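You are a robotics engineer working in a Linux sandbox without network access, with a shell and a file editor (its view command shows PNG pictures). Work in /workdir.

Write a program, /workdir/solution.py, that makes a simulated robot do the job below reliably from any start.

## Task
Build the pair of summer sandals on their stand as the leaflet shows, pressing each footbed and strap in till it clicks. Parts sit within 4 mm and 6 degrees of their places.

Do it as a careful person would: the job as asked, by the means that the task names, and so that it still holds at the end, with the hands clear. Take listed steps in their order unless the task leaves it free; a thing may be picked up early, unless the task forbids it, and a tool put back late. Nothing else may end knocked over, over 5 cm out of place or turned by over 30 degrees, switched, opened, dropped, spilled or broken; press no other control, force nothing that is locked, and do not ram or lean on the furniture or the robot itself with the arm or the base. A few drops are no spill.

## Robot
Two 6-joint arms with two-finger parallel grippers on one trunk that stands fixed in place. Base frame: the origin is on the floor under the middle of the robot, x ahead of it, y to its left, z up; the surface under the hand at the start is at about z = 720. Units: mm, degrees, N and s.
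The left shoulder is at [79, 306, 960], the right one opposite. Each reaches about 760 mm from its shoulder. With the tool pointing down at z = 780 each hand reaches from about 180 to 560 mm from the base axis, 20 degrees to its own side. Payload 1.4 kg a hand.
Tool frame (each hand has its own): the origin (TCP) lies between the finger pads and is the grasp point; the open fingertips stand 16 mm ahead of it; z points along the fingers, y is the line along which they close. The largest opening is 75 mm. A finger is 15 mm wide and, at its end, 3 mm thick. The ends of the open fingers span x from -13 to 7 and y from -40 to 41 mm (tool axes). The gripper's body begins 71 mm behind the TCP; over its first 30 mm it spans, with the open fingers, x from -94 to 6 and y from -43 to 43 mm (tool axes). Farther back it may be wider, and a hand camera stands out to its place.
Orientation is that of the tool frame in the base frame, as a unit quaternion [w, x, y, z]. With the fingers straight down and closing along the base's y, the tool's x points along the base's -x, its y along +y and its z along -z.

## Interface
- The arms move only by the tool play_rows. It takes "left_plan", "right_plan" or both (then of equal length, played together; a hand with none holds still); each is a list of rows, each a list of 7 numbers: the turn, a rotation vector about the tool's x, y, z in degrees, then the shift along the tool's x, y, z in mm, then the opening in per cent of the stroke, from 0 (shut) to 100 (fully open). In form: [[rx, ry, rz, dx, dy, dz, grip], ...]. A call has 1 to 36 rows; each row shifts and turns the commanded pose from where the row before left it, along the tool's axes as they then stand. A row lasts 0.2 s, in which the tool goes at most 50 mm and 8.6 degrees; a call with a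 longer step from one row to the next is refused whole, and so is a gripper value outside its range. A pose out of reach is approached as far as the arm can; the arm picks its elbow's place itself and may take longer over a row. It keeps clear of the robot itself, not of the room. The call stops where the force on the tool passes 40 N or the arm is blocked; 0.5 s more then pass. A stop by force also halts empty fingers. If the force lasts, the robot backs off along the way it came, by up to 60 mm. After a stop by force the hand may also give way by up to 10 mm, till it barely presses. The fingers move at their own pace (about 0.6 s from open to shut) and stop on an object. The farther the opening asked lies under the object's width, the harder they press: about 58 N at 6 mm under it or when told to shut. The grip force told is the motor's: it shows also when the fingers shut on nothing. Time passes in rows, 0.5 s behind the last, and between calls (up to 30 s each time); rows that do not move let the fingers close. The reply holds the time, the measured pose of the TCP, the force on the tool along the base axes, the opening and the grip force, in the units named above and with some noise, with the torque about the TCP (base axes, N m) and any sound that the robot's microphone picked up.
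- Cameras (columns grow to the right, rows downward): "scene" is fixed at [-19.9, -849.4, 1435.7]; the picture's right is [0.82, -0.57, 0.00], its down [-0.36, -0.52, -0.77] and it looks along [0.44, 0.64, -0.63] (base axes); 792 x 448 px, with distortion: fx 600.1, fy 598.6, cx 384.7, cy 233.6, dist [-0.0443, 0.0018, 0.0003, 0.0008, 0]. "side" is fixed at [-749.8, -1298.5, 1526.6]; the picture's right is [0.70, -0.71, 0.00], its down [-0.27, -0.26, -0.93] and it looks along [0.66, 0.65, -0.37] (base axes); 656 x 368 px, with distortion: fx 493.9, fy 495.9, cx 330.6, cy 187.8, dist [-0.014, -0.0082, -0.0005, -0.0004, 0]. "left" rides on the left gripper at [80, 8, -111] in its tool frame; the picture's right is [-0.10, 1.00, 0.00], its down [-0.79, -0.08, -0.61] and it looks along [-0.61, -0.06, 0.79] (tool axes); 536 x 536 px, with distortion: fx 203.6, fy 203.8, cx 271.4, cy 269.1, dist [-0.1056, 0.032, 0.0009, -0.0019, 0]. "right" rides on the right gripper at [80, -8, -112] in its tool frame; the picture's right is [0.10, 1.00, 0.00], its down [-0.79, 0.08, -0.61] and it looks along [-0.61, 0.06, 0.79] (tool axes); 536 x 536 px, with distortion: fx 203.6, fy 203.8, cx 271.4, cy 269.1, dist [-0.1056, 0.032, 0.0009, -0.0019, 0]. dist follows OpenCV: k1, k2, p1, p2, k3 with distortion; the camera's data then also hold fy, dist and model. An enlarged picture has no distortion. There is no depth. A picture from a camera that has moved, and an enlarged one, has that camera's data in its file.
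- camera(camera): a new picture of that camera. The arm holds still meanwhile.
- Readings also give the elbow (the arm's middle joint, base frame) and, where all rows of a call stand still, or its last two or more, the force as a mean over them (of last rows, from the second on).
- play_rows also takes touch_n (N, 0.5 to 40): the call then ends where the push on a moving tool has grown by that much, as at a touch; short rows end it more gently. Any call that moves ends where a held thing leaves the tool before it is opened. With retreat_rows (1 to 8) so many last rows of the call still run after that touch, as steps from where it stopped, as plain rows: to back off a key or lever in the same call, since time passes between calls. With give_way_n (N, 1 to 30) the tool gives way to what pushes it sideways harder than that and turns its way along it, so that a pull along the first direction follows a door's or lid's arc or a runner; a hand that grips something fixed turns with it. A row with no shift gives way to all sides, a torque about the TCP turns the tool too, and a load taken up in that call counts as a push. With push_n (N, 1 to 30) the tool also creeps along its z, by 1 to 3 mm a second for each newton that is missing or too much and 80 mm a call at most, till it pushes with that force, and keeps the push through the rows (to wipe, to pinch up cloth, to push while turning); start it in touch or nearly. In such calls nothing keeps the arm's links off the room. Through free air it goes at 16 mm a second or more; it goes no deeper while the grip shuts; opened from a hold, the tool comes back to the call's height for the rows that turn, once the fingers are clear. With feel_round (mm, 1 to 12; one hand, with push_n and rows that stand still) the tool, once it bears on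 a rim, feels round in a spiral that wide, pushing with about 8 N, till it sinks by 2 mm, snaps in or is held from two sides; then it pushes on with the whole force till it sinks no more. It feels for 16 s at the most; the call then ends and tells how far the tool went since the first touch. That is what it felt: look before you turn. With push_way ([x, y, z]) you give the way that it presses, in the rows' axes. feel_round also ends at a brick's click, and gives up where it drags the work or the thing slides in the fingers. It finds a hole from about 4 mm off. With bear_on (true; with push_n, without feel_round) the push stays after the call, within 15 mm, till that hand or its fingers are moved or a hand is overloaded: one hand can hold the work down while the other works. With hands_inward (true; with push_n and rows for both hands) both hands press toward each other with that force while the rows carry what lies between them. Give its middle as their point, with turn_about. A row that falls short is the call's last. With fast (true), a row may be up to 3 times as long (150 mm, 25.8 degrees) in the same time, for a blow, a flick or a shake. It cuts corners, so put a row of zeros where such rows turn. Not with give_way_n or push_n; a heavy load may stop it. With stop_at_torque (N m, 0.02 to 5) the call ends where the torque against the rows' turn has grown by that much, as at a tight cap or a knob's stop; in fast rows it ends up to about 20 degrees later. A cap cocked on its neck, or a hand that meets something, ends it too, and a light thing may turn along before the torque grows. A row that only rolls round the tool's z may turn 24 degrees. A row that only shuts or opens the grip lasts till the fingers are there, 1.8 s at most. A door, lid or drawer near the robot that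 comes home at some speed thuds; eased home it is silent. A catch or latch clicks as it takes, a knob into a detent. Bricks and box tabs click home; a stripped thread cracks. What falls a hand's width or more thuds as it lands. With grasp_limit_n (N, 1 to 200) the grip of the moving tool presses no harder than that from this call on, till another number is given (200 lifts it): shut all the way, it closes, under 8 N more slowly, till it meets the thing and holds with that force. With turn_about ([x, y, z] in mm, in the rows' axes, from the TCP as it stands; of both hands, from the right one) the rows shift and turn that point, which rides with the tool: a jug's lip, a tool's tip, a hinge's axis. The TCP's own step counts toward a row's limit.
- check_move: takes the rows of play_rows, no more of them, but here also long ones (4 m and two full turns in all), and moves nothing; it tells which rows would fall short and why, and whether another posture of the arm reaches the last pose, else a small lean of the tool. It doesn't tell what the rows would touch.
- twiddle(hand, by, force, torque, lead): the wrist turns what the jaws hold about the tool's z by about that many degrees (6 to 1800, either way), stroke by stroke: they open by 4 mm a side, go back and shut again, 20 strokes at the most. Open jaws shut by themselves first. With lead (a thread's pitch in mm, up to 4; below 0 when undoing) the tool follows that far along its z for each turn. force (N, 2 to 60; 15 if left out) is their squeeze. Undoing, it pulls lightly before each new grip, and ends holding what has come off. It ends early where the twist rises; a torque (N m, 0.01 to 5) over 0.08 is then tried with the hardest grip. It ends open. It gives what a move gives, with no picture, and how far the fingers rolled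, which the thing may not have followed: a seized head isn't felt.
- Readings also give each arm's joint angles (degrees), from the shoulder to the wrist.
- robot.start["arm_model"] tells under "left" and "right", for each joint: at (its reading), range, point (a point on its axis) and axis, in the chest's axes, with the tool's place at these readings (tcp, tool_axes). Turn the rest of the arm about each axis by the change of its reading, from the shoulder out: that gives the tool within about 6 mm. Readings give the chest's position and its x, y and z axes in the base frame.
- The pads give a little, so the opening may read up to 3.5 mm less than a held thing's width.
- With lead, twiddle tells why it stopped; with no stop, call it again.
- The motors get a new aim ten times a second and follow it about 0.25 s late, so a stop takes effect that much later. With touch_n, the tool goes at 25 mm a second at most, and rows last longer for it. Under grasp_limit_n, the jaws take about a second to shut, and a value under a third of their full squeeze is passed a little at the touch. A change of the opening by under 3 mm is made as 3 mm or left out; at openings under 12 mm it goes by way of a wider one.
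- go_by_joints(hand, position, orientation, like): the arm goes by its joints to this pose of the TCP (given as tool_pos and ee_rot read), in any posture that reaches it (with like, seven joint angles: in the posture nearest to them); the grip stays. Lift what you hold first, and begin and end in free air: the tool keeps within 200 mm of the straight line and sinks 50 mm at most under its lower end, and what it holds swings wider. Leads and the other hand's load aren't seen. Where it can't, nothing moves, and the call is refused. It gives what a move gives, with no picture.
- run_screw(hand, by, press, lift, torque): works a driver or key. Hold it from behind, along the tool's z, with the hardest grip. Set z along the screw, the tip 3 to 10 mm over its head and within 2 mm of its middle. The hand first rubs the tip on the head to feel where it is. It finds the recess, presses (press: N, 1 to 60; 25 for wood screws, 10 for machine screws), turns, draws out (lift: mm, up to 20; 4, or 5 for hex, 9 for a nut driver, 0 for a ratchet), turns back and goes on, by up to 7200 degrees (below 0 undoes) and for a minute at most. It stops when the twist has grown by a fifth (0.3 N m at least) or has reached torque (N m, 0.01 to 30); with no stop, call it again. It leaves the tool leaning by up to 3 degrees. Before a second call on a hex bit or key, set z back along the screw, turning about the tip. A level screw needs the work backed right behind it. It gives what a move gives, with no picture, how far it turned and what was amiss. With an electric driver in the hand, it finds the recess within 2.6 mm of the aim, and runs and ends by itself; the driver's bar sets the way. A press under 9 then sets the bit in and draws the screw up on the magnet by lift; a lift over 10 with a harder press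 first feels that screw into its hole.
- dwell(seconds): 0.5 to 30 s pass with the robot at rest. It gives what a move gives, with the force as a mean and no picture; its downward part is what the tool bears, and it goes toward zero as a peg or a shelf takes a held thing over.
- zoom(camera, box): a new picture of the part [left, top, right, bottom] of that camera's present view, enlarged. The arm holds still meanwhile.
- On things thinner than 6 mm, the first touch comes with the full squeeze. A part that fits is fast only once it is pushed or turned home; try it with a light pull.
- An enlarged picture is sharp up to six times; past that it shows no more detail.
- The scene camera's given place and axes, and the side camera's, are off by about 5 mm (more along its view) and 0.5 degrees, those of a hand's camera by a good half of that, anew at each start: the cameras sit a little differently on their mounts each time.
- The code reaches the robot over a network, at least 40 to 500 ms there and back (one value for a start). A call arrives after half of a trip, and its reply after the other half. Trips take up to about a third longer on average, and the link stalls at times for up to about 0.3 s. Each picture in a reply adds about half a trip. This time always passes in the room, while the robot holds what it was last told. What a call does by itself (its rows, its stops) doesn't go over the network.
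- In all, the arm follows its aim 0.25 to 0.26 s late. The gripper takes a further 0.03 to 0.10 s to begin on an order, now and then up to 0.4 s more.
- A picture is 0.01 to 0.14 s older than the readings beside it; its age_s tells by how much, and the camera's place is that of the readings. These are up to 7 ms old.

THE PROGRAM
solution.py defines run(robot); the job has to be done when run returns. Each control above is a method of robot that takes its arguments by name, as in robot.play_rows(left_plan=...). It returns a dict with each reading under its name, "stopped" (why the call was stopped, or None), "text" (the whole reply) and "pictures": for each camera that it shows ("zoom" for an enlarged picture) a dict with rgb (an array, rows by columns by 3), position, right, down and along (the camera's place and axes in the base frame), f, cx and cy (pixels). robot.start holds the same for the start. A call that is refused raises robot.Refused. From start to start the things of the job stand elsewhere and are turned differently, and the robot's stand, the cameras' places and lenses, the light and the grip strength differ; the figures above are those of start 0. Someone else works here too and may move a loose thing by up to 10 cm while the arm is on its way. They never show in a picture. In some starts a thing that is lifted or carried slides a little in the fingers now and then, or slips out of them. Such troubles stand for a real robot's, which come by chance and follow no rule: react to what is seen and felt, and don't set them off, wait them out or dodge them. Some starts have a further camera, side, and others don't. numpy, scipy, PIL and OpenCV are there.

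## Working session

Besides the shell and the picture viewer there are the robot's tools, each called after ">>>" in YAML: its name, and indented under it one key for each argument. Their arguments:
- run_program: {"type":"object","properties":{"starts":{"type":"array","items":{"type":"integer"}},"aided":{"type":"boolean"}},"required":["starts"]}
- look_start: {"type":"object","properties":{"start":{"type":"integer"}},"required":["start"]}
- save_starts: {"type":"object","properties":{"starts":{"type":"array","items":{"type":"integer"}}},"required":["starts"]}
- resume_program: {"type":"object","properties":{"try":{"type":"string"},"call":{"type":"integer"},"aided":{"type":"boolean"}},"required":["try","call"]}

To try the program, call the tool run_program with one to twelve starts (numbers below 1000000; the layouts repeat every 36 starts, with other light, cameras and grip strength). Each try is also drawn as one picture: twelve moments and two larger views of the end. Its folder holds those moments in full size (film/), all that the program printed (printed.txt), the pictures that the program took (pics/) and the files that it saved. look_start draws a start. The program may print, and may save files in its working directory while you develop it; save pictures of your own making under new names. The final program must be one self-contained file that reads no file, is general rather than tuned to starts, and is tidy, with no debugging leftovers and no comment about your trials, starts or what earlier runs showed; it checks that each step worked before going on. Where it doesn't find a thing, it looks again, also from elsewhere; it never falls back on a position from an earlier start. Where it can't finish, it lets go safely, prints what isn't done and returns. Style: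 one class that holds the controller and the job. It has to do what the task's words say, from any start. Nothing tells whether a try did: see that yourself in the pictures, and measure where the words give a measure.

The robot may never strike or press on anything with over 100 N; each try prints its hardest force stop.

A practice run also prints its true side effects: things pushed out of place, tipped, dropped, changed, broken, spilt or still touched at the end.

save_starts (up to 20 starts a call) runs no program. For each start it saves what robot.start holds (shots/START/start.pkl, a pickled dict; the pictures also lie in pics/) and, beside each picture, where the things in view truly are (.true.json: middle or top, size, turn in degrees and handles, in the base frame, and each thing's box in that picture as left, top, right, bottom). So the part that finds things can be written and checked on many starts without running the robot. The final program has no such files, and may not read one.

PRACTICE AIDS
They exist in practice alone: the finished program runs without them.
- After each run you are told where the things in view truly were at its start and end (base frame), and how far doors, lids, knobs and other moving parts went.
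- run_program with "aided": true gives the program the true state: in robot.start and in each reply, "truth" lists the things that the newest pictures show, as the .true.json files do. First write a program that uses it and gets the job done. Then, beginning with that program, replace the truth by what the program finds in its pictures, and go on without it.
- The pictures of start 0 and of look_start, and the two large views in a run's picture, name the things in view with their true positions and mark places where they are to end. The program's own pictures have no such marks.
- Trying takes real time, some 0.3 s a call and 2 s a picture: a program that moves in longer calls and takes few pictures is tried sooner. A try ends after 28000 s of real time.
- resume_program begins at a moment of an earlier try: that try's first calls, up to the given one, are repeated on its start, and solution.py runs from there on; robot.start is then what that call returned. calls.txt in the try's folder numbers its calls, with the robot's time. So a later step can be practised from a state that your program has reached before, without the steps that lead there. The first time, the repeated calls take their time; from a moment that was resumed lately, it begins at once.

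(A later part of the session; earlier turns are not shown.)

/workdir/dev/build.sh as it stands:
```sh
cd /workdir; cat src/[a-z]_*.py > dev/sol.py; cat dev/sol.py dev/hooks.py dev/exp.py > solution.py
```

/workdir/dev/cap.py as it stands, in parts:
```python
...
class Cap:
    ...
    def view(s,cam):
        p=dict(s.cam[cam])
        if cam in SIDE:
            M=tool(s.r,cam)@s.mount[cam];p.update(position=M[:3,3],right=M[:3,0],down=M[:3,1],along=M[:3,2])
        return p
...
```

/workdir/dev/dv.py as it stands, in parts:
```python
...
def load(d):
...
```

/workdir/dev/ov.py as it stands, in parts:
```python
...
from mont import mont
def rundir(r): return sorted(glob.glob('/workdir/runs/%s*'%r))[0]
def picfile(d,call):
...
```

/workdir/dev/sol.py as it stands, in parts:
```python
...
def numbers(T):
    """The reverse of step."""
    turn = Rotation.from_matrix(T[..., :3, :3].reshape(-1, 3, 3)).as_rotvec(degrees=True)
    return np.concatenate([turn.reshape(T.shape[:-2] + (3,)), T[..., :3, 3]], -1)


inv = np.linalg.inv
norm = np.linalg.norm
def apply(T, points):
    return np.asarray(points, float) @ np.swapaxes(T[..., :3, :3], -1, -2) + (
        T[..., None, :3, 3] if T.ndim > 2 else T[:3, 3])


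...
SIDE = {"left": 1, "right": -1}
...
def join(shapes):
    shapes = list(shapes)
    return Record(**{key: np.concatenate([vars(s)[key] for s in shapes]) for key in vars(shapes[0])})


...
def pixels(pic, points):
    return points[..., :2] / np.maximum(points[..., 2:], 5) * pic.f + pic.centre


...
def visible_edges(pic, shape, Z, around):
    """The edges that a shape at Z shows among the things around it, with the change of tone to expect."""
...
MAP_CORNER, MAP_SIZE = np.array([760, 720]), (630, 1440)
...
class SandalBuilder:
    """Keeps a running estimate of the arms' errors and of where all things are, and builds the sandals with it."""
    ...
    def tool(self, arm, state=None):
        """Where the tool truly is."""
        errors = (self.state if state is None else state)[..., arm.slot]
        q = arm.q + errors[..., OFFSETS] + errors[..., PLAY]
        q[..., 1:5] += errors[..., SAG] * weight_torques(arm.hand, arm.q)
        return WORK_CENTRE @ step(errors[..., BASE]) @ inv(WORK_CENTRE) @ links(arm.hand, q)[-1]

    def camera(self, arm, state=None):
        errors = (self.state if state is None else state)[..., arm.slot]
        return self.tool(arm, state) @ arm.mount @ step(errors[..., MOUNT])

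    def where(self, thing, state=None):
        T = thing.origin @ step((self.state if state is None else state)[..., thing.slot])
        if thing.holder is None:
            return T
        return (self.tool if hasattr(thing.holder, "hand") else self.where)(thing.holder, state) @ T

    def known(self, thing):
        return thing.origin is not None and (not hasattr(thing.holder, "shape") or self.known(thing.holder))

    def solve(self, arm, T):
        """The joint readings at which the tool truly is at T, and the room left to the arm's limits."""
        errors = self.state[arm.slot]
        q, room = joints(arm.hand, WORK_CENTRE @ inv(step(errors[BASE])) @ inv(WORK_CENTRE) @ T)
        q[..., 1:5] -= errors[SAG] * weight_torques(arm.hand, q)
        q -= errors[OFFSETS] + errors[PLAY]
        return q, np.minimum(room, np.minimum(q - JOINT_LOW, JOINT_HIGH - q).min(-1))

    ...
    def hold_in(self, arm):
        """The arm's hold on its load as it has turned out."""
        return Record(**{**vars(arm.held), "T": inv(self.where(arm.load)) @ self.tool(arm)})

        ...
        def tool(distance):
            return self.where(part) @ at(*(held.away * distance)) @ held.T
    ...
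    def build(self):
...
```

```bash
cd /workdir && cp dev/hooks.py dev/hooks_old.py && cp dev/exp.py dev/exp_ov.py && cat > dev/hooks.py <<'E'


# ---- dev hooks
import pickle,time,sys,os,gzip,traceback
np.set_printoptions(precision=1,suppress=True,linewidth=170)
LOG=[];CALLS=[0];TRUTH=[[]];PICS=[0];ROWS=[];TIME=[0]
class Spy:
    def __init__(s,r): s.r=r;s.start=r.start;s.Refused=r.Refused
    def __getattr__(s,n):
        f=getattr(s.r,n)
        def g(**k):
            r=f(**k);CALLS[0]+=1;TIME[0]=r.get('t',TIME[0])
            if r.get('pictures'):
                PICS[0]+=1
                if 'truth' in r: TRUTH[0]=r['truth']
            if n=='play_rows':
                h=[h for h in SIDE if h+'_plan' in k][0]
                ROWS.append(dict(call=CALLS[0],hand=h,rows=np.array(k[h+'_plan']),opt={a:b for a,b in k.items() if 'plan' not in a},stopped=r['stopped'],heard=r.get('heard'),**{a[len(h)+1:]:b for a,b in r.items() if a.startswith(h)}))
            if r.get('heard') or r['stopped']: print('   [%d]'%CALLS[0],'HEARD %s'%r['heard'] if r.get('heard') else '',(r['stopped'] or '')[:70],[r.get(h+'_ft_force') for h in SIDE if h+'_plan' in k])
            return r
        return g
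_picture=picture
def picture(d):
    p=_picture(d);p.data=d;p.call=CALLS[0];p.n=PICS[0]
    if d['rgb'].shape[:2]==MAP_SIZE: cv2.imwrite('ov%d.jpg'%CALLS[0],d['rgb'][...,::-1],[1,95]);p.n=-CALLS[0]
    return p
_fit=fit;CUR=['',{}]
def fit(pic,shape,guess,cov,around,rng):
    r=_fit(pic,shape,guess,cov,around,rng)
    print('   [%d] fit %s q=%.2f n=%d d='%(pic.call,CUR[0],r.quality,r.count),numbers(inv(guess)@r.Z))
    e=visible_edges(pic,shape,r.Z,around)
    LOG.append(dict(call=pic.call,n=pic.n,name=CUR[0],guess=guess,cov=cov,Z=r.Z,q=r.quality,count=r.count,uv=pixels(pic,apply(r.Z,e.points)).astype(np.float32),signed=e.signed,
       cam={k:pic.data[k] for k in('f','cx','cy')},truth=TRUTH[0],**CUR[1]))
    return r
def wrap(name,before=None,after=None):
    f=getattr(SandalBuilder,name)
    def g(s,*a,**k):
        if before: before(s,*a)
        r=f(s,*a,**k)
        if after: after(s,r,*a)
        return r
    setattr(SandalBuilder,name,g)
def snapshot(s,arm,t):
    return dict(C=s.camera(arm),hand=arm.hand,index=[i for i,x in enumerate(s.things) if x is t],poses=[s.where(x) if s.known(x) else None for x in s.things],arms=[(a.q.copy(),a.opening,s.tool(a),a.mount) for a in s.arms],held=t is not None and hasattr(t.holder,'hand'))
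def _l(s,arm,t,*a): CUR[0]=arm.hand[0]+':'+t.name;CUR[1]=snapshot(s,arm,t)
def _f(s,arm): CUR[0]=arm.hand[0]+':fingers';CUR[1]=snapshot(s,arm,None)
def _r(s,view,t): CUR[0]='ov:'+t.name;CUR[1]=snapshot(s,view.arm,t);CUR[1]['C']=view.camera
def truth_name(t):
    w=t['name'].split();return w[-1] if w[-1] in('stand','board') else w[0]+' '+w[-1]
def truth_miss(s,th):
    c=[t for t in TRUTH[0] if truth_name(t)==th.name]
    if not c or not s.known(th): return ''
    P=th.shape.corners.reshape(-1,3);m=apply(s.where(th),(P.min(0)+P.max(0))/2)
    t=min(c,key=lambda t:norm(t['centre']-m));return 'off truth %s'%(m-t['centre'])
def _la(s,r,arm,t,*a):
    if r and t.kind!='board': print('        ',truth_miss(s,t))
wrap('look',_l,_la);wrap('look_at_fingers',_f);wrap('recognise',_r,lambda s,r,v,t:r and print('  FOUND',t.name,s.where(t)[:3,3],truth_miss(s,t)))
def say(*a): print('[%d t=%d]'%(CALLS[0],TIME[0]),*a)
wrap('overview',lambda s,arm,spot:say('OVERVIEW',arm.hand,spot))
wrap('confirm',lambda s,t:say('CONFIRM',t.name),lambda s,r,t:print('   sure',t.sure))
wrap('locate',lambda s,t:say('LOCATE',t.name))
wrap('back_off',lambda s:say('BACK OFF'))
wrap('take',lambda s,arm,p,h:say('TAKE',arm.hand,p.name,'at',s.where(p)[:3,3],'w',round(h.width,1),'toolz',np.round((s.where(p)@h.T)[:3,2]*10),'cost',round(h.cost,1),'q',s.solve(arm,s.where(p)@h.T)[0].round()))
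wrap('put',lambda s,arm,g:say('PUT',arm.hand,arm.load.name,g.seat.side if g.seat else 'REST %s'%g.T[:3,3],'opening',arm.opening,'toolz',np.round((g.T@s.hold_in(arm).T)[:3,2]*10),'cost',round(g.cost,1),'q',s.solve(arm,g.T@s.hold_in(arm).T)[0].round()))
wrap('press',lambda s,p,*a:say('PRESS',p.name,np.array(a)),lambda s,r,*a:print('   clicked',r))
wrap('is_in',None,lambda s,r,p,seat:(lambda v:v[3:]@v[3:]<900 and print('   is_in',r,v))(numbers(inv(s.where(seat.parent)@seat.T)@s.where(p))))
SC=[0]
wrap('settle',lambda *a:SC.__setitem__(0,CALLS[0]),lambda s,r,*a:print('   settle %.1f after %d'%(r,CALLS[0]-SC[0])))
def _cp(s,*a):
    os.makedirs('cp',exist_ok=True);say('CHECKPOINT')
    with gzip.open('cp/%d.pkl'%CALLS[0],'wb',1) as f: pickle.dump({k:v for k,v in vars(s).items() if k!='robot'},f)
wrap('choose',_cp)
_print=print
OUT=[None]
def print(*a,**k):
    _print(*a,**k)
    if OUT[0] and a and isinstance(a[0],str) and (' sandal: ' in a[0] or a[0].startswith(('Stopping','Not done','Both'))): _print('[%d]'%CALLS[0],*a,file=OUT[0])
def run(robot):
    t0=time.process_time();OUT[0]=sys.stdout;sys.stdout=open('log.txt','w',buffering=1)
    if RESUME:
        s=SandalBuilder.__new__(SandalBuilder);vars(s).update(pickle.load(gzip.open(RESUME)));s.robot=Spy(robot);s.survey=lambda:None;CALLS[0]=int(RESUME.split('/')[-1][:-4])
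    else: s=SandalBuilder(Spy(robot))
    try: experiment(s,robot)
    except Exception: traceback.print_exc(file=sys.stdout);_print(traceback.format_exc()[-400:],file=OUT[0])
    print('calls',CALLS[0],'cpu',round(time.process_time()-t0))
    for a in s.arms: print(a.hand,s.state[a.slot])
    pickle.dump(LOG,open('fits.pkl','wb'));pickle.dump(ROWS,open('rows.pkl','wb'));sys.stdout=OUT[0]
E
cat > dev/exp.py <<'E'
RESUME=None
def experiment(s,robot): s.build()
E
sh dev/build.sh; python3 -c "import solution"; ls runs/013_start2/pics | head -12; grep -n "" runs/013_start2/calls.txt | head -8; cat runs/013_start2/pics/00[12]*zoom.json | head -c 700
```

```text
000_left.json
000_left.png
000_right.json
000_right.png
000_scene.json
000_scene.png
000_side.json
000_side.png
001_zoom.json
001_zoom.png
002_zoom.json
002_zoom.png
1:1 0.4 s zoom
2:2 1.1 s zoom
3:3 6.7 s play_rows
4:4 12.9 s play_rows
5:5 13.2 s zoom
6:6 18.0 s play_rows
7:7 18.4 s zoom
8:8 22.5 s play_rows
{"position": [302.2, 442.3, 1057.6], "right": [0.0978, 0.9951, 0.0119], "down": [0.7829, -0.0844, 0.6163], "along": [0.6143, -0.0509, -0.7874], "f": 524.4, "cx": 265.2, "cy": 219.5, "age_s": 0.044}{"position": [199.9, -285.5, 1112.4], "right": [-0.0925, 0.9958, 0.0021], "down": [0.7879, 0.072, 0.6116], "along": [0.6088, 0.0583, -0.7912], "f": 527.5, "cx": 275.0, "cy": 220.7, "age_s": 0.022}
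```

>>> run_program:
  starts: [2,7]
  aided: true

```text
start 2: the program ran to its end; ended at 2938 s after 1640 calls; force stops 0; side effects: none; picture: runs/016_start2/film.png
truly, at the start (base frame, mm): sandal stand middle [400.0, -84.0, 740.0], turned -90.0 degrees; left cork platform middle [429.0, 127.0, 741.0], turned -90.0 degrees; right cork platform middle [430.0, -294.0, 741.0], turned -90.0 degrees; left footbed middle [431.0, -421.0, 735.0], turned -90.0 degrees; red toe strap middle [366.0, -504.0, 739.0], turned -155.0 degrees; white middle strap middle [258.0, 298.0, 763.0], turned -90.0 degrees; blue instep strap middle [261.0, -339.0, 773.0], turned -90.0 degrees; right footbed middle [428.0, 253.0, 735.0], turned -90.0 degrees; red toe strap middle [438.0, 334.0, 755.0], turned 0.0 degrees; white middle strap middle [513.0, -606.0, 730.0], turned 23.0 degrees; blue instep strap middle [259.0, 171.0, 773.0], turned -90.0 degrees; floral shorts middle [359.0, 469.0, 754.0], its own corners (two of the hem, then the upper outer ends) [[349.0, 423.0, 721.0], [478.0, 432.0, 721.0], [477.0, 536.0, 725.0], [329.0, 562.0, 722.0]], the middle of its top edge [435.0, 489.0, 721.0], 18% lying open; teal felt board middle [395.0, -84.0, 728.0], turned -90.0 degrees
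truly, at the end (base frame, mm): sandal stand middle [400.0, -84.0, 740.0], turned -90.0 degrees; left cork platform middle [400.0, -20.0, 755.0], turned -90.0 degrees; right cork platform middle [400.0, -146.0, 755.0], turned -90.0 degrees; left footbed middle [400.0, -21.0, 769.0], turned -90.0 degrees; red toe strap middle [481.0, -24.0, 775.0], turned 90.0 degrees; white middle strap middle [258.0, 298.0, 763.0], turned -90.0 degrees; blue instep strap middle [261.0, -339.0, 773.0], turned -90.0 degrees; right footbed middle [400.0, -146.0, 769.0], turned -90.0 degrees; red toe strap middle [480.0, -142.0, 775.0], turned -90.0 degrees; white middle strap middle [347.0, 175.0, 739.0], turned 147.0 degrees; blue instep strap middle [259.0, 171.0, 773.0], turned -90.0 degrees; floral shorts middle [359.0, 469.0, 754.0], its own corners (two of the hem, then the upper outer ends) [[349.0, 423.0, 721.0], [478.0, 432.0, 721.0], [477.0, 536.0, 725.0], [329.0, 562.0, 722.0]], the middle of its top edge [435.0, 489.0, 721.0], 18% lying open
[260] left sandal: the left footbed isn't where it was
[508] right sandal: no free way for the left arm
[590] right sandal: no free way for the left arm
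[706] right sandal: no way to bring the white strap to its place
[814] right sandal: no way to bring the white strap to its place
[833] right sandal: no way to bring the white strap to its place
[884] right sandal: no way to bring the white strap to its place
[928] right sandal: no way to bring the white strap to its place
[1626] Stopping: gave up on the white strap
[1640] Not done: white strap (left sandal), white strap (right sandal), blue strap (left sandal), blue strap (right sandal)

start 7: the program ran to its end; ended at 1686 s after 875 calls; force stops 0; side effects: none; picture: runs/016_start7/film.png
truly, at the start (base frame, mm): sandal stand middle [504.0, 2.0, 740.0], turned -91.0 degrees; left cork platform middle [540.0, 211.0, 741.0], turned -91.0 degrees; right cork platform middle [529.0, -209.0, 741.0], turned -91.0 degrees; left footbed middle [526.0, -336.0, 735.0], turned -91.0 degrees; red toe strap middle [563.0, -481.0, 735.0], turned 101.0 degrees; white middle strap middle [374.0, 387.0, 763.0], turned -91.0 degrees; blue instep strap middle [358.0, -249.0, 773.0], turned -91.0 degrees; right footbed middle [543.0, 338.0, 735.0], turned -91.0 degrees; red toe strap middle [555.0, 419.0, 755.0], turned -1.0 degrees; white middle strap middle [449.0, -474.0, 735.0], turned 134.0 degrees; blue instep strap middle [371.0, 260.0, 773.0], turned -91.0 degrees; floral shorts middle [459.0, 569.0, 754.0], its own corners (two of the hem, then the upper outer ends) [[449.0, 523.0, 721.0], [578.0, 532.0, 721.0], [578.0, 636.0, 725.0], [429.0, 662.0, 722.0]], the middle of its top edge [535.0, 589.0, 721.0], 18% lying open
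truly, at the end (base frame, mm): sandal stand middle [505.0, 2.0, 740.0], turned -91.0 degrees; left cork platform middle [508.0, 65.0, 755.0], turned -92.0 degrees; right cork platform middle [502.0, -61.0, 755.0], turned -92.0 degrees; left footbed middle [508.0, 64.0, 769.0], turned -92.0 degrees; red toe strap middle [582.0, -60.0, 775.0], turned 88.0 degrees; white middle strap middle [546.0, 65.0, 783.0], turned -92.0 degrees; blue instep strap middle [494.0, -67.0, 793.0], turned -92.0 degrees; right footbed middle [502.0, -61.0, 769.0], turned -93.0 degrees; red toe strap middle [588.0, 58.0, 775.0], turned -92.0 degrees; white middle strap middle [540.0, -65.0, 783.0], turned 87.0 degrees; blue instep strap middle [500.0, 71.0, 793.0], turned -92.0 degrees; floral shorts middle [459.0, 569.0, 753.0], its own corners (two of the hem, then the upper outer ends) [[449.0, 523.0, 721.0], [578.0, 532.0, 721.0], [578.0, 636.0, 725.0], [429.0, 662.0, 722.0]], the middle of its top edge [535.0, 589.0, 721.0], 18% lying open
[209] left sandal: the left footbed slipped out of the fingers
[276] right sandal: the right footbed isn't where it was
[358] right sandal: the right footbed didn't click
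[875] Both sandals are built.
```

View /workdir/runs/016_start7/film.png

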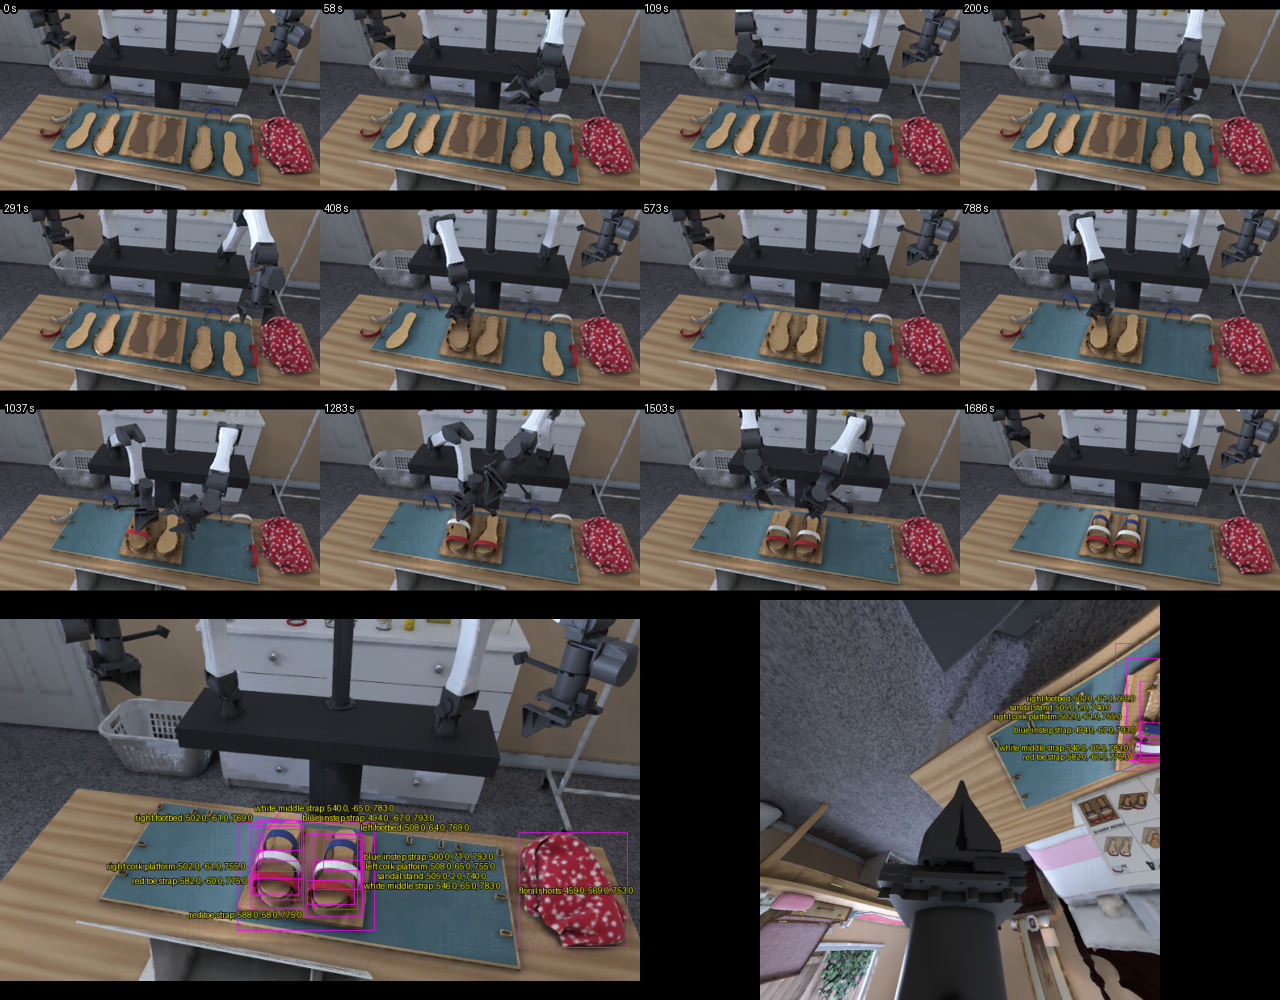

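```bash
cd /workdir; sed -n 1,150p runs/016_start7/log.txt | cut -c1-130
```

```text
   [1] fit l:fingers q=0.94 n=74 d= [-0.2 -0.1  0.1 -6.6 -1.5  4.3]
   [2] fit r:fingers q=0.97 n=74 d= [ 0.1  0.   0.1 -0.9 -0.4  2.6]
[2 t=0] LOCATE stand
[3 t=4] OVERVIEW left [450   0]
   [10] fit ov:stand q=0.91 n=171 d= [-1.9 -1.7 -0.3 -0.6 -0.6  1.4]
   [11] fit l:stand q=0.94 n=172 d= [-1.6 -0.6 -0.   0.1  1.1 -2. ]
         off truth [-1.2 -4.6  0.5]
  FOUND stand [502.8  -2.6 729. ] off truth [-1.2 -4.6  0.5]
[11 t=12] CONFIRM stand
   [15] fit r:stand q=0.96 n=150 d= [ 0.1 -1.2  4.1 -3.3  4.7 -0.8]
         off truth [ 6.6 -0.3  0.5]
   [17] fit r:stand q=0.96 n=164 d= [ 0.3  0.1 -0.1 -0.5  1.4  0.7]
         off truth [8.  0.7 0.5]
   sure True
   [21] fit l:stand q=0.97 n=180 d= [ 0.5 -0.   0.   0.3  1.  -0.1]
         off truth [7.9 0.3 0.5]
   [23] fit l:stand q=0.96 n=160 d= [ 0.3  0.6  0.4 -4.3  3.7 -0.9]
         off truth [5.9 1.8 0.5]
   [25] fit l:stand q=0.91 n=160 d= [ 0.1 -0.7  0.4 -0.3  0.4 -0.2]
         off truth [5.8 2.2 0.5]
   [27] fit l:stand q=0.91 n=159 d= [ 0.1  0.1  0.3 -2.5  1.7 -0.7]
         off truth [5.8 2.2 0.5]
   [31] fit r:stand q=0.93 n=167 d= [-0.5 -0.2  0.1  0.5 -4.1 -2.4]
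         off truth [4.7 1.4 0.5]
   [33] fit r:stand q=0.92 n=156 d= [ 0.1  0.1 -0.1 -0.1 -0.1  0.3]
         off truth [4.8 1.4 0.5]
   [35] fit r:stand q=0.90 n=170 d= [-0.   0.1 -0.2  1.1  0.7 -0.8]
         off truth [3.7 0.2 0.5]
   [37] fit r:stand q=0.95 n=165 d= [ 0.   0.  -0.   0.1  0.  -0.6]
         off truth [3.7 0.3 0.5]
[38 t=117] OVERVIEW left [508   2]
[46 t=127] OVERVIEW left [480 463]
[53 t=138] OVERVIEW left [316  36]
[60 t=149] OVERVIEW left [300 484]
[68 t=166] OVERVIEW right [ 530 -359]
   [46] fit ov:left platform q=0.66 n=226 d= [ 0.7  0.  -0.5  0.1 -0.4  0.3]
   [46] fit ov:left platform q=0.28 n=191 d= [ 0.2 -0.4  0.4  0.2 -1.   2.5]
  FOUND left platform [539.9 213.2 728.6] off truth [-0.1 -0.4 -0.4]
   [46] fit ov:left footbed q=0.94 n=100 d= [-0.2 -1.2 -0.3 -2.8 -0.2  1.8]
   [46] fit ov:left footbed q=0.00 n=0 d= [0. 0. 0. 0. 0. 0.]
   [46] fit ov:left footbed q=0.16 n=65 d= [ 0.2 -0.1 -2.1  0.1  0.3 -0.3]
  FOUND left footbed [ 526.1 -332.4  729.7] off truth [-0.   0.4  0.8]
   [46] fit ov:red strap q=0.43 n=177 d= [-1.5 -0.5 -0.3  0.   0.3  1.8]
   [46] fit ov:red strap q=0.18 n=71 d= [ 1.2 -0.2 -1.   0.  -0.2  0. ]
  FOUND red strap [ 551.8 -473.8  739. ] off truth [-2.4  8.9  3.9]
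   [46] fit ov:white strap q=0.56 n=173 d= [-0.2 -1.5  0.8 -1.   0.3 -1.5]
   [46] fit ov:white strap q=0.28 n=156 d= [-4.8 -0.   1.2  0.9 -1.2 -0.2]
   [46] fit ov:white strap q=0.28 n=113 d= [ 0.6 -0.  -2.9 -0.3  0.9 -0.4]
  FOUND white strap [ 435.2 -477.7  739.6] off truth [-1.1  8.   6.1]
   [46] fit ov:blue strap q=0.87 n=71 d= [ 4.7 -4.7 -2.9 -1.4  6.   4.8]
   [46] fit ov:blue strap q=0.90 n=94 d= [-3.1  6.4 -3.5  1.  -5.   4.1]
   [46] fit ov:blue strap q=0.15 n=94 d= [ 0.3 -0.5  1.5 -0.1 -0.7 -0.1]
  FOUND blue strap [ 358.6 -248.5  742.4] off truth [ 0.7 -3.1 -3.1]
   [46] fit ov:right platform q=0.65 n=228 d= [ 1.  -0.3  0.4 -1.1  0.6  0.5]
  FOUND right platform [ 529.5 -212.4  728.3] off truth [ 0.7 -0.7 -0.7]
   [46] fit ov:right footbed q=0.81 n=36 d= [-1.   1.3 -1.4  3.7  3.2  0.9]
   [46] fit ov:right footbed q=0.00 n=0 d= [-0.  0. -0. -0.  0.  0.]
   [46] fit ov:right footbed q=0.00 n=0 d= [ 0. -0. -0.  0.  0.  0.]
  FOUND right footbed [ 525.5 -207.6  750.1] off truth [ -17.2 -542.5   21.2]
   [46] fit ov:white strap q=0.18 n=121 d= [ 0.2  1.2  5.4 -1.9  0.3  0.1]
   [46] fit ov:white strap q=0.05 n=111 d= [ 0.8  0.6  1.5 -1.  -1.1 -1.5]
   [46] fit ov:white strap q=0.32 n=56 d= [  6.8  -2.2 -10.3   1.8   2.4  -2.1]
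   [46] fit ov:white strap q=0.31 n=99 d= [ 1.6 -0.  -0.4 -0.1 -3.8  0.1]
   [46] fit ov:white strap q=0.19 n=78 d= [  0.7 -15.5   1.8  -0.5   0.2   4.4]
   [46] fit ov:white strap q=0.50 n=101 d= [-2.9 -4.5 -0.7 -0.6 -7.5  0.5]
  FOUND white strap [ 338.4 -251.8  738.8] off truth [-110.9  221.4   21. ]
[75 t=172] CONFIRM left platform
   [78] fit l:left platform q=0.77 n=231 d= [ 1.1  0.4 -0.4 -1.8  4.6 -0.4]
         off truth [ 2.7  0.9 -1.2]
   [80] fit l:left platform q=0.74 n=233 d= [-0.1 -0.1 -0.1 -0.2 -0.7  0.5]
         off truth [ 2.5  0.9 -0.9]
   [81] fit l:board q=0.78 n=37 d= [0.1 0.  0.4 1.6 1.2 0.1]
   sure True
[81 t=199] CONFIRM left footbed
   [84] fit r:left footbed q=0.94 n=66 d= [-0.5  0.9  0.3 -1.1 -0.3  3.5]
         off truth [-0.3  1.1  3.9]
   [86] fit r:left footbed q=0.87 n=81 d= [-0.1  0.8  0.   2.4  1.7 -1.5]
         off truth [ 0.6 -0.1  3.5]
   [87] fit r:board q=0.81 n=69 d= [-0.3 -0.1  0.  -1.7  2.3 -2. ]
   sure True
[87 t=219] CONFIRM red strap
   [89] fit r:red strap q=0.76 n=169 d= [-0.8 -0.2 -0.5 -9.5 -1.1  3.2]
         off truth [1.5 1.6 2. ]
   [91] fit r:red strap q=0.74 n=187 d= [ 0.2 -0.1 -0.  -1.5  0.2  1.3]
         off truth [2.1 1.  1.9]
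   [92] fit r:board q=0.94 n=39 d= [-0.1 -0.4  0.2  0.3 -1.3 -1.2]
   sure True
[92 t=228] CONFIRM white strap
   [94] fit r:white strap q=0.76 n=180 d= [ 1.3  0.5 -0.  -7.4 -2.6 -3.9]
         off truth [0.6 1.5 2.3]
   [96] fit r:white strap q=0.78 n=161 d= [-0.   0.4 -0.2 -1.  -1.1 -0.1]
         off truth [0.8 1.2 1.6]
   [97] fit r:board q=0.90 n=53 d= [ 0.   0.  -0.  -0.2  0.7  0.2]
   sure True
[97 t=237] CONFIRM blue strap
   [99] fit r:blue strap q=0.84 n=80 d= [ 0.2 -6.4  0.1 -6.3 -0.4  0.5]
         off truth [ 0.6  5.5 -1.7]
   [101] fit r:blue strap q=0.82 n=79 d= [ 0.  -0.9  0.1  1.6 -3.  -0.8]
         off truth [ 0.   5.1 -2.1]
   [102] fit r:board q=0.83 n=125 d= [-0.1  0.2  0.1 -2.4 -1.5  0.1]
   sure True
[102 t=247] CONFIRM right platform
   [104] fit r:right platform q=0.70 n=199 d= [ 1.1 -0.1  0.5 -3.6  0.3  1.8]
   [104] fit r:right platform q=0.70 n=199 d= [ 1.3 -0.2  0.4 -3.6  0.4  1.7]
         off truth [0.6 2.4 1.1]
   [106] fit r:right platform q=0.61 n=137 d= [ 0.1  0.2 -0.3  1.3  1.7 -0.2]
   [106] fit r:right platform q=0.64 n=135 d= [ 0.1  1.7 -0.1  1.5  1.4  1.2]
         off truth [1.3 1.9 0.8]
   [107] fit r:board q=0.71 n=65 d= [ 0.1  0.2 -0.2  0.   1.   1.1]
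   sure True
[107 t=257] CONFIRM right footbed
   [109] fit r:right footbed q=0.71 n=34 d= [ 0.3 -0.6  2.5  1.1  1.3 -4. ]
         off truth [ -16.4 -543.4   17.2]
   [111] fit r:right footbed q=0.62 n=26 d= [ 1.1  0.2 -1.5 -1.1  2.4 -2. ]
   [111] fit r:right footbed q=0.00 n=0 d= [-0. -0.  0.  0.  0.  0.]
         off truth [ -15.1 -541.8   14.8]
   [112] fit r:board q=0.86 n=42 d= [-0.1 -0.1  0.1  0.9 -1.1 -1.9]
   sure True
[112 t=267] CONFIRM white strap
   [114] fit r:white strap q=0.34 n=90 d= [-5.3  1.9  1.9 -2.2 29.9  5.5]
   [114] fit r:white strap q=0.37 n=81 d= [-8.1 -0.2  1.5 -3.3 28.2 11.5]
   [116] fit r:white strap q=0.33 n=105 d= [-15.2   0.6   0.3   2.5   4.    1.4]
   [116] fit r:white strap q=0.35 n=83 d= [-10.7  -4.5   1.2  -7.4  33.5  15.8]
   sure False
   [53] fit ov:red strap q=0.81 n=109 d= [-2.8  1.6  1.5 -2.8 -1.3  0.8]
   [53] fit ov:red strap q=0.79 n=96 d= [ 3.1  1.2 -1.  -0.1  2.1  2. ]
   [53] fit ov:red strap q=0.70 n=91 d= [-2.  12.1  1.2  2.7  0.1  2.8]
  FOUND red strap [548.  422.4 759.8] off truth [-5.2  3.4 13.5]
   [53] fit ov:white strap q=0.80 n=90 d= [-2.2  5.  -1.2 -0.9 -1.3  0.6]
   [53] fit ov:white strap q=0.81 n=91 d= [-0.  -5.  -0.8  1.  -0.1  1.9]
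  FOUND white strap [379.4 389.3 739.8] off truth [ 4.7  2.6 -5.9]
   [53] fit ov:blue strap q=0.65 n=82 d= [-0.3 -3.6 -2.9 -0.3 -0.2 -0.3]
   [53] fit ov:blue strap q=0.49 n=122 d= [-3.2  8.2 -6.4  7.  -5.1  3.4]
   [53] fit ov:blue strap q=0.28 n=108 d= [ 3.6 -1.3 -0.4 -0.9  4.3  0. ]
  FOUND blue strap [378.  255.  737.6] off truth [ 5.6  1.4 -8.6]
[116 t=276] CONFIRM red strap
   [119] fit l:red strap q=0.87 n=115 d= [ -1.7  10.7   0.4 -11.9   1.1 -11.2]
         off truth [0.  2.  2.1]
   [121] fit l:red strap q=0.85 n=141 d= [-0.   1.9  0.  -0.8 -1.8 -0.2]
         off truth [0.2 2.9 1.6]
   [122] fit l:board q=0.75 n=49 d= [ 0.1  0.6  0.3  0.2  0.3 -3.1]
   sure True
[122 t=295] CONFIRM white strap
   [124] fit l:white strap q=0.84 n=145 d= [ 2.2 -1.1  0.3  0.8  5.5  8.6]
         off truth [0.6 3.4 1.9]
   [126] fit l:white strap q=0.86 n=120 d= [-0.  -0.3 -0.3 -0.4  0.2 -1. ]
         off truth [0.6 3.3 1.1]
   [127] fit l:board q=0.80 n=101 d= [-0.1  0.2  0.   0.2 -0.4 -1.3]
   sure True
[127 t=307] CONFIRM blue strap
```

```bash
cd /workdir && cat > dev/lg.py <<'E'
"""lg.py RUN [from [to]] [-a]: compact log"""
import sys,glob,re
a=[x for x in sys.argv[1:] if x[0]!='-'];full='-a' in sys.argv
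d=sorted(glob.glob('/workdir/runs/%s*'%a[0].replace('s','_start')),key=len)[0];lo=int(a[1]) if len(a)>1 else 0;hi=int(a[2]) if len(a)>2 else 1e9
call=0;line=''
def flush():
    global line
    if line: print(line)
    line=''
for l in open(d+'/log.txt'):
    l=re.sub(r'\[ +','[',re.sub(r' +',' ',l.strip()));m=re.match(r'\[(\d+)',l)
    if m: call=int(m[1])
    if not lo<=call<=hi or 'CHECKP' in l: continue
    f=re.match(r'\[(\d+)\] fit (\S+):(.*) q=(\S+) n=(\d+) d= (.*)',l)
    if f:
        if full: flush();line='  '+l
        elif f[2]!='ov':
            v=[float(x) for x in f[6].strip('[]').split()];dd=sum(x*x for x in v)**.5
            n=''.join(w[0] for w in f[3].split()) if ' ' in f[3] else f[3][:2].upper()
            line+=' %s:%s%s/%s%s'%(f[2],n,f[4][1:],f[5],'!%d'%dd if dd>3 else '')
    elif l.startswith('off truth'):
        if full: line+=' T'+l[10:]
    elif l.startswith('settle'):
        w=l.split();line+=' s%s(%s)'%(w[1],w[3])
    elif l.startswith(('sure','clicked','is_in')) or 'HEARD' in l: line+=' '+l.replace('is_in ','in:')
    elif 'touched' in l or 'grown' in l: line+=' <touch>'
    elif l: flush();line=l
flush()
E
python3 dev/lg.py 016s7 127
```

```text
 l:BO.80/101 sure True
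[127 t=307] CONFIRM blue strap l:bs.78/134!20 l:bs.80/116!4 l:BO.92/30 sure True
[132 t=319] TAKE left left platform at [541.8 215.5 728.8] w 53.4 toolz [2. 0. -10.] cost 0.3 q [10. 50. 87. 31. 92. 9.] l:lp.74/245 s1.1(1) s1.0(0) l:lp.65/102 l:lp.65/101
[140 t=338] PUT left left platform left opening 53.7 toolz [3. -0. -10.] cost 0 q [29. 51. 80. 37. 95. 27.] l:lp.60/92 l:lp.63/94 l:ST.87/113 l:ST.87/113 l:lp.61/92 l:lp.60/93 s0.8(2) l:ST.84/101 l:lp.63/93 l:lp.63/93 s0.7(1) l:ST.91/89 l:lp.60/92 l:lp.61/92 in:True [-0.2 -0.2 0.3 -0.7 0.2 -0.7] l:lp.75/227 in:True [0.2 -0. -0.4 0.4 0.1 -0.5]
[160 t=366] TAKE right right platform at [529.9 -210.4 729.2] w 53.4 toolz [2. -0. -10.] cost 0.3 q [12. 48. 90. 30. 95. 14.] r:rp.69/190 r:rp.68/188 s0.6(2) s0.6(0) r:rp.59/106 r:rp.65/108
[171 t=395] PUT right right platform right opening 53.7 toolz [3. -0. -10.] cost 0 q [31. 51. 79. 38. 98. 32.] r:rp.57/94 r:rp.57/94 r:ST.84/56 r:ST.86/59 r:rp.57/95 r:rp.57/94 s1.1(6) r:ST.80/53 r:rp.55/96 r:rp.56/96 s4.3(6) r:ST.86/52 r:rp.56/97 r:rp.56/97 in:True [0.2 0.8 -0.1 -0.2 -0.6 0.2] r:rp.63/228 r:rp.63/231 in:True [-0.1 -0. 0.5 -0.5 -0.3 -0.9]
[200 t=433] TAKE right left footbed at [526.3 -332.7 733.8] w 44.5 toolz [6. -0. -8.] cost 2.0 q [-4. 37. 118. -8. 88. -4.] r:lf.90/82 s1.1(1) s0.5(2)
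[209] stopped in row 5 (right hand): the held thing left the tool; the comma [[0.6, -0.5, -1.1]]
left sandal: the left footbed slipped out of the fingers
[209 t=452] BACK OFF
[210 t=453] LOCATE left footbed
[210 t=453] OVERVIEW right [523 -335]
FOUND left footbed [520.3 -330.2 735.3] off truth [-0.7 2.4 6.2]
[217 t=459] CONFIRM left footbed r:lf.92/112 r:lf.96/104!3 r:BO.82/23 sure True
[222 t=472] TAKE right left footbed at [522.2 -331.4 731.1] w 44.5 toolz [5. -0. -9.] cost 1.3 q [-3. 39. 111. 3. 90. -4.] r:lf.91/88!3 s0.8(1) s0.7(0) r:lf.86/53
[230 t=488] PUT right left footbed left opening 43.9 toolz [5. -0. -9.] cost 0 q [45. 64. 51. 45. 110. 41.] r:lf.72/36 r:ST.87/41 r:lp.63/103 r:lp.65/104 r:lf.70/36 s0.7(5) r:lp.69/83 r:lp.69/81 r:lf.62/35 r:lf.63/35 s4.8(6) r:lp.69/81 r:lp.69/79 r:lf.64/32 r:lf.61/33 in:True [0.4 0.3 0.2 -1.5 1. 2.6] r:lf.86/39 in:True [-0.2 0.1 0. 0. 0.4 2.4]
[259 t=530] PRESS left footbed [[0 -20 12]] l:ST.85/51 l:lf.88/37 s0.9(1) [270] HEARD snap [[0.8, 0.2, 12.5]] clicked True
[272 t=565] TAKE right right footbed at [528.9 -206.8 744.2] w 44.5 toolz [2. 0. -10.] cost 0.3 q [11. 49. 86. 33. 92. 12.] r:rf.03/75 r:rf.05/61!11
right sandal: the right footbed isn't where it was
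[276 t=582] BACK OFF
[277 t=584] LOCATE right footbed
[277 t=584] CONFIRM right footbed r:rf.05/86!6 r:rf.04/90!8 r:rf.03/82 r:rf.04/81!3 sure False
[281 t=594] OVERVIEW right [529 -207]
[288 t=602] OVERVIEW right [530 -243]
FOUND right footbed [547.9 348.7 723.6] off truth [4.9 14. -5.3]
[295 t=609] CONFIRM right footbed l:rf.86/91!15 l:rf.89/107 l:BO.95/32!3 sure True
[301 t=629] TAKE left right footbed at [544.7 336.3 732.6] w 44.5 toolz [5. -0. -9.] cost 1.3 q [-4. 42. 105. 5. 87. -9.] l:rf.93/87 s1.0(0) s1.0(3) l:rf.88/58!5
[311 t=649] PUT left right footbed right opening 44.2 toolz [5. -0. -8.] cost 0 q [45. 57. 65. 34. 109. 36.] l:rf.77/34 l:ST.90/49 l:rp.65/108 l:rp.71/107 l:rf.75/34 s2.3(6) l:rp.69/118 l:rp.69/115 l:rf.65/35 l:rf.69/35 s0.8(6) l:rp.72/115 l:rf.69/34 l:rf.66/36 in:True [0.4 -0.1 -0.7 2.9 1.3 4.7] l:rf.68/34!4 l:rf.69/35!5 in:True [0.7 -1.1 -1.4 1.4 1.1 3.7]
[340 t=689] PRESS right footbed [[0 -20 12]] r:ST.95/47 r:rf.85/31 s0.9(1) clicked False
right sandal: the right footbed didn't click
[358 t=732] BACK OFF
[362 t=737] LOCATE right footbed
[362 t=737] CONFIRM right footbed r:rf.68/53!8 r:rf.65/53!6 r:rf.54/48!4 r:rf.62/48!9 r:BO.81/70 sure True in:False [0.3 -7.9 -1.2 -1.6 4.3 6.7]
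[367 t=747] TAKE right right footbed at [507.5 -58.7 769. ] w 44.5 toolz [4. -2. -9.] cost 0.7 q [34. 52. 73. 43. 110. 32.] r:rf.61/36!5 r:rf.65/37!6 s1.1(2) s0.6(1) r:rf.56/27!4 r:rf.61/27!6
[377 t=770] PUT right right footbed right opening 44.2 toolz [4. -0. -9.] cost 0 q [32. 47. 82. 35. 104. 30.] r:rf.58/29!4 r:rf.56/29!4 r:ST.87/61 r:rp.65/76 r:rp.70/79 r:rf.62/31 r:rf.55/35!5 s1.5(6) r:rp.80/57 r:rf.51/25 r:rf.53/27!14 s2.2(6) r:rp.75/49 r:rf.58/24 r:rf.54/26!18 in:True [-0.1 -0.3 0.1 -0.1 -1.3 5.8] r:rf.74/36 in:True [-0. 0.1 -0.9 -0.2 -1.6 3.5]
[406 t=805] PRESS right footbed [[0 -20 12]] r:ST.90/65 r:rf.89/35 s1.4(1) [415] HEARD snap [[0.5, -0.1, 18.1]] clicked True
[417 t=822] TAKE right red strap at [556. -481.3 736.1] w 2.6 toolz [4. 1. -9.] cost 2.2 q [-18. 57. 74. 28. 80. -12.] r:rs.71/177 s0.5(2) s0.9(0) r:rs.69/166!4 r:rs.74/167!5
[426 t=844] PUT right red strap REST [473.3 -360. 738.7] opening 4.1 toolz [3. 3. -9.] cost 0 q [-9. 36. 116. 13. 69. -51.] r:rs.76/167 s0.7(2) r:rs.82/181
[438 t=866] TAKE right red strap at [473.7 -360. 738.7] w 2.6 toolz [2. -1. -10.] cost 1.0 q [-3. 46. 94. 26. 98. 24.] r:rs.87/162 s0.5(2) s1.1(3) r:rs.81/132
[450 t=885] PUT right red strap right opening 2.7 toolz [9. -3. -1.] cost 4.3 q [36. 64. 104. -64. 142. 97.] r:rs.79/112 r:ST.00/0 l:rs.79/125!3 l:ST.73/19 r:rp.69/68!4 r:rp.75/70!5 l:rp.58/86 l:rp.69/83!4 r:rs.77/112 l:rs.73/127 s0.4(5) r:rp.65/68 r:rp.71/68 l:rp.57/76 l:rp.40/79!10 r:rs.81/104 l:rs.70/98 s0.8(4) r:rp.65/63 r:rp.74/63!3 l:rp.60/65 l:rp.68/65 r:rs.82/93 l:rs.82/82 in:True [-0.4 -12.2 -179.6 -0.6 4.3 12.3] r:rs.39/89!7 r:rs.43/79!20 l:rs.36/94!10 l:rs.38/92!11
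[488 t=946] LOCATE red strap
[488 t=946] CONFIRM red strap r:rs.45/101!6 r:rs.40/103!28 r:rs.28/107!6 r:rs.42/111!8 r:rs.24/124!6 r:rs.31/115!12 sure False
[496 t=977] OVERVIEW right [530 -62]
FOUND red strap [593.1 -61. 751. ] off truth [18.3 0.7 -22.8]
[503 t=984] CONFIRM red strap r:rs.85/123!25 r:rs.84/131 r:BO.91/45 sure True in:False [5.6 98.9 146.2 3.8 -5.5 7.2]
[508 t=997] TAKE right red strap at [578.5 -61. 772.6] w 2.6 toolz [4. 2. -9.] cost 3.0 q [26. 64. 52. 38. 88. -61.] r:rs.79/154 s0.9(3) s1.0(1) r:rs.83/129
[519 t=1016] PUT right red strap right opening 2.7 toolz [10. 2. -1.] cost 4.3 q [35. 64. 108. -73. 112. -87.] r:rs.85/111 r:ST.00/0 l:rs.84/91!5 l:ST.00/0 r:rp.62/68 r:rp.58/62 l:rp.71/77 r:rs.84/110 l:rs.80/99 s0.7(2) r:rp.60/68 r:rp.65/68 l:rp.65/55 l:rp.73/56 r:rs.85/103 l:rs.78/92 s1.8(6) r:rp.64/63 r:rp.70/62!4 l:rp.64/50 l:rp.73/54 r:rs.86/79 l:rs.79/82 in:True [-0.2 13. 179.5 -0.4 2.9 7.1] r:rs.91/101 l:rs.79/118 in:True [-1. 0.1 0.5 -0.6 1.1 1.8]
[556 t=1070] PRESS red strap [[0. 0. 34.8]] r:ST.89/20 r:rs.81/117 s4.2(3) [569] HEARD snap [[-0.1, 0.1, 12.7]] clicked True
[571 t=1110] TAKE left red strap at [558.1 422.4 745.5] w 19.9 toolz [7. -0. -7.] cost 2.2 q [-17. 42. 107. -12. 77. -16.] l:rs.95/80 s0.9(1) s0.5(1) l:rs.89/70
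[582 t=1137] PUT left red strap left opening 19.0 toolz [1. -7. -7.] cost 4.3 q [16. 64. 53. 43. 46. -72.] l:rs.94/72 l:ST.96/57 r:rs.72/115!3 r:ST.82/34 l:lp.71/106 r:lp.64/149 r:lp.66/147 l:rs.90/75 r:rs.69/113 r:rs.85/105!5 s1.0(6) l:lp.74/102 r:lp.65/127 r:lp.67/127 l:rs.94/70!4 r:rs.80/86 s0.6(6) l:lp.59/119 l:lp.67/120!4 r:lp.66/127 r:lp.66/126 l:rs.96/56 r:rs.78/78 in:True [-0.4 13.1 -179.4 -0.5 -1.9 6.2] l:rs.88/78!3 r:rs.76/98 in:True [0.3 -0.2 -0.6 -0. 0.4 0.6]
[622 t=1194] PRESS red strap [[0. 0. 34.8]] l:ST.84/28 l:rs.87/117 s1.0(2) [634] HEARD snap [[0.2, 0.5, 18.1]] clicked True
[636 t=1225] TAKE right white strap at [437.7 -485.3 735.3] w 2.6 toolz [3. -2. -9.] cost 1.2 q [-20. 44. 100. 17. 97. 25.] r:ws.77/180 s1.9(3) s0.9(1) r:ws.72/153
[649 t=1255] PUT right white strap right opening 3.1 toolz [9. -5. -0.] cost 2.8 q [43. 63. 109. -74. 161. 94.] r:ws.66/131 r:ws.66/131 r:ST.00/0 l:ws.83/123 l:ST.91/33 r:rp.70/83 l:rp.68/114 l:rp.70/114 r:ws.66/131 r:ws.65/131 l:ws.84/123 s1.5(6) r:rp.66/79 r:rp.74/78 l:rp.65/90 l:rp.40/74!8 r:ws.67/125 r:ws.67/126 l:ws.81/122 s0.6(2) r:rp.68/71 r:rp.77/71 l:rp.58/82 l:rp.71/85!3 r:ws.68/98 r:ws.68/98 l:ws.89/85 in:True [1.2 -5.6 -179.8 0.7 1.1 6.7] r:ws.62/95 r:ws.62/94 l:ws.84/105 in:True [0.3 -0.6 -0.8 0.4 0.8 2.5]
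[684 t=1315] PRESS white strap [[0. 0. 51.6]] r:ST.79/36 r:ws.86/123 s0.9(1) [694] HEARD snap [[1.0, 0.2, 12.0]] clicked True
[696 t=1351] TAKE left white strap at [376.3 391.4 746.2] w 19.9 toolz [-0. -5. -9.] cost 1.0 q [-33. 45. 97. 58. 65. 50.] l:ws.90/60 s1.1(1) s2.6(3) l:ws.75/55
[709 t=1378] PUT left white strap left opening 19.4 toolz [-0. -5. -9.] cost 0.3 q [13. 65. 51. 60. 60. 101.] l:ws.79/58!4 l:ST.86/118 r:ws.76/152!5 r:ST.88/35 l:lp.84/101 r:lp.54/155 r:lp.60/140 l:ws.79/57 r:ws.80/151 s0.6(5) l:lp.80/94 r:lp.60/125 r:lp.64/120 l:ws.75/51 r:ws.79/132 s3.0(6) l:lp.80/102 r:lp.60/134 r:lp.63/124 l:ws.79/50 r:ws.80/117 in:True [0.3 0.6 -180. -0. 1.3 10.7] l:ws.99/66!3 r:ws.80/120 in:True [0.4 0. -0.3 1. 0.4 3.2]
[748 t=1435] PRESS white strap [[0. 0. 51.6]] l:ST.82/37 l:ws.82/123 s1.3(1) [758] HEARD snap [[0.2, -0.5, 12.9]] clicked True
[760 t=1464] TAKE left blue strap at [372. 262.8 744.2] w 19.9 toolz [-0. -5. -9.] cost 1.0 q [-2. 22. 118. 44. 59. -96.] l:bs.96/80 s1.7(3) s1.5(3) l:bs.93/80
[773 t=1486] PUT left blue strap left opening 19.0 toolz [-0. -5. -9.] cost 0.3 q [21. 50. 65. 55. 59. -70.] l:bs.92/88 l:ST.90/83 r:bs.77/154 r:ST.88/40 l:lp.79/86 r:lp.71/109 l:bs.91/85 r:bs.70/159 s0.8(2) l:lp.75/89 r:lp.71/84 l:bs.92/78 r:bs.66/140 r:bs.79/142!5 s0.5(0) l:lp.74/71 r:lp.70/78 l:bs.96/59 r:bs.75/103 in:True [-0.4 0.1 -180. 0.1 0.6 1. ] l:bs.91/79 r:bs.76/122 in:True [0.1 0.5 0.7 -0.2 0.1 0.6]
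[802 t=1528] PRESS blue strap [[0. 0. 72.3]] l:ST.93/67 l:bs.77/122 s1.1(1) [811] HEARD snap [[-0.8, -0.5, 13.6]] clicked True
[813 t=1554] TAKE right blue strap at [359.5 -245.2 743.2] w 19.9 toolz [0. 3. -10.] cost 0.2 q [9. 18. 123. 38. 76. -81.] r:bs.90/84 s0.6(2) s0.7(1) r:bs.91/83!3
[825 t=1582] PUT right blue strap right opening 19.4 toolz [-0. 3. -10.] cost 0.3 q [27. 55. 55. 64. 75. -61.] r:bs.93/81!3 r:ST.92/97 l:bs.72/155 l:ST.77/73 r:rp.62/104 r:rp.63/112 l:rp.76/170 r:bs.91/80 l:bs.74/154 s0.6(4) r:rp.61/107 r:rp.51/70!4 l:rp.77/154 r:bs.92/74 l:bs.80/145 s0.6(0) r:rp.60/80 r:rp.69/85 l:rp.74/135 r:bs.94/66 l:bs.76/119 in:True [-0. 0.2 0.1 -0.1 0.6 1.4] r:bs.95/79 l:bs.77/134 in:True [0.1 -0.1 -0. -0.3 -0.2 0.7]
[857 t=1636] PRESS blue strap [[0. 0. 72.3]] r:ST.92/67 r:bs.82/121 s1.2(1) [867] HEARD snap [[1.2, 0.3, 14.0]] clicked True
[869 t=1670] BACK OFF
Both sandals are built.
calls 875 cpu 137
left [-0.1 0.7 0.2 -1.7 0.8 2.4 0.2 -1.2 -0.3 -0.9 2.1 8.4 0. -0.3 -0.3 1.7 -2.4 -7.9 0. 0. 0.4 0.5 0. -0. 0. 0. 0. -0. ]
right [-0.4 -0.7 0.5 -1. -0.9 1.3 -0.3 -0.4 -0.1 -0.8 0.1 1.1 -0.2 0.2 0. 0. 0.9 -3.2 0.1 -0. 0.2 0.5 -0. 0. 0. -0. 0. 0. ]
```

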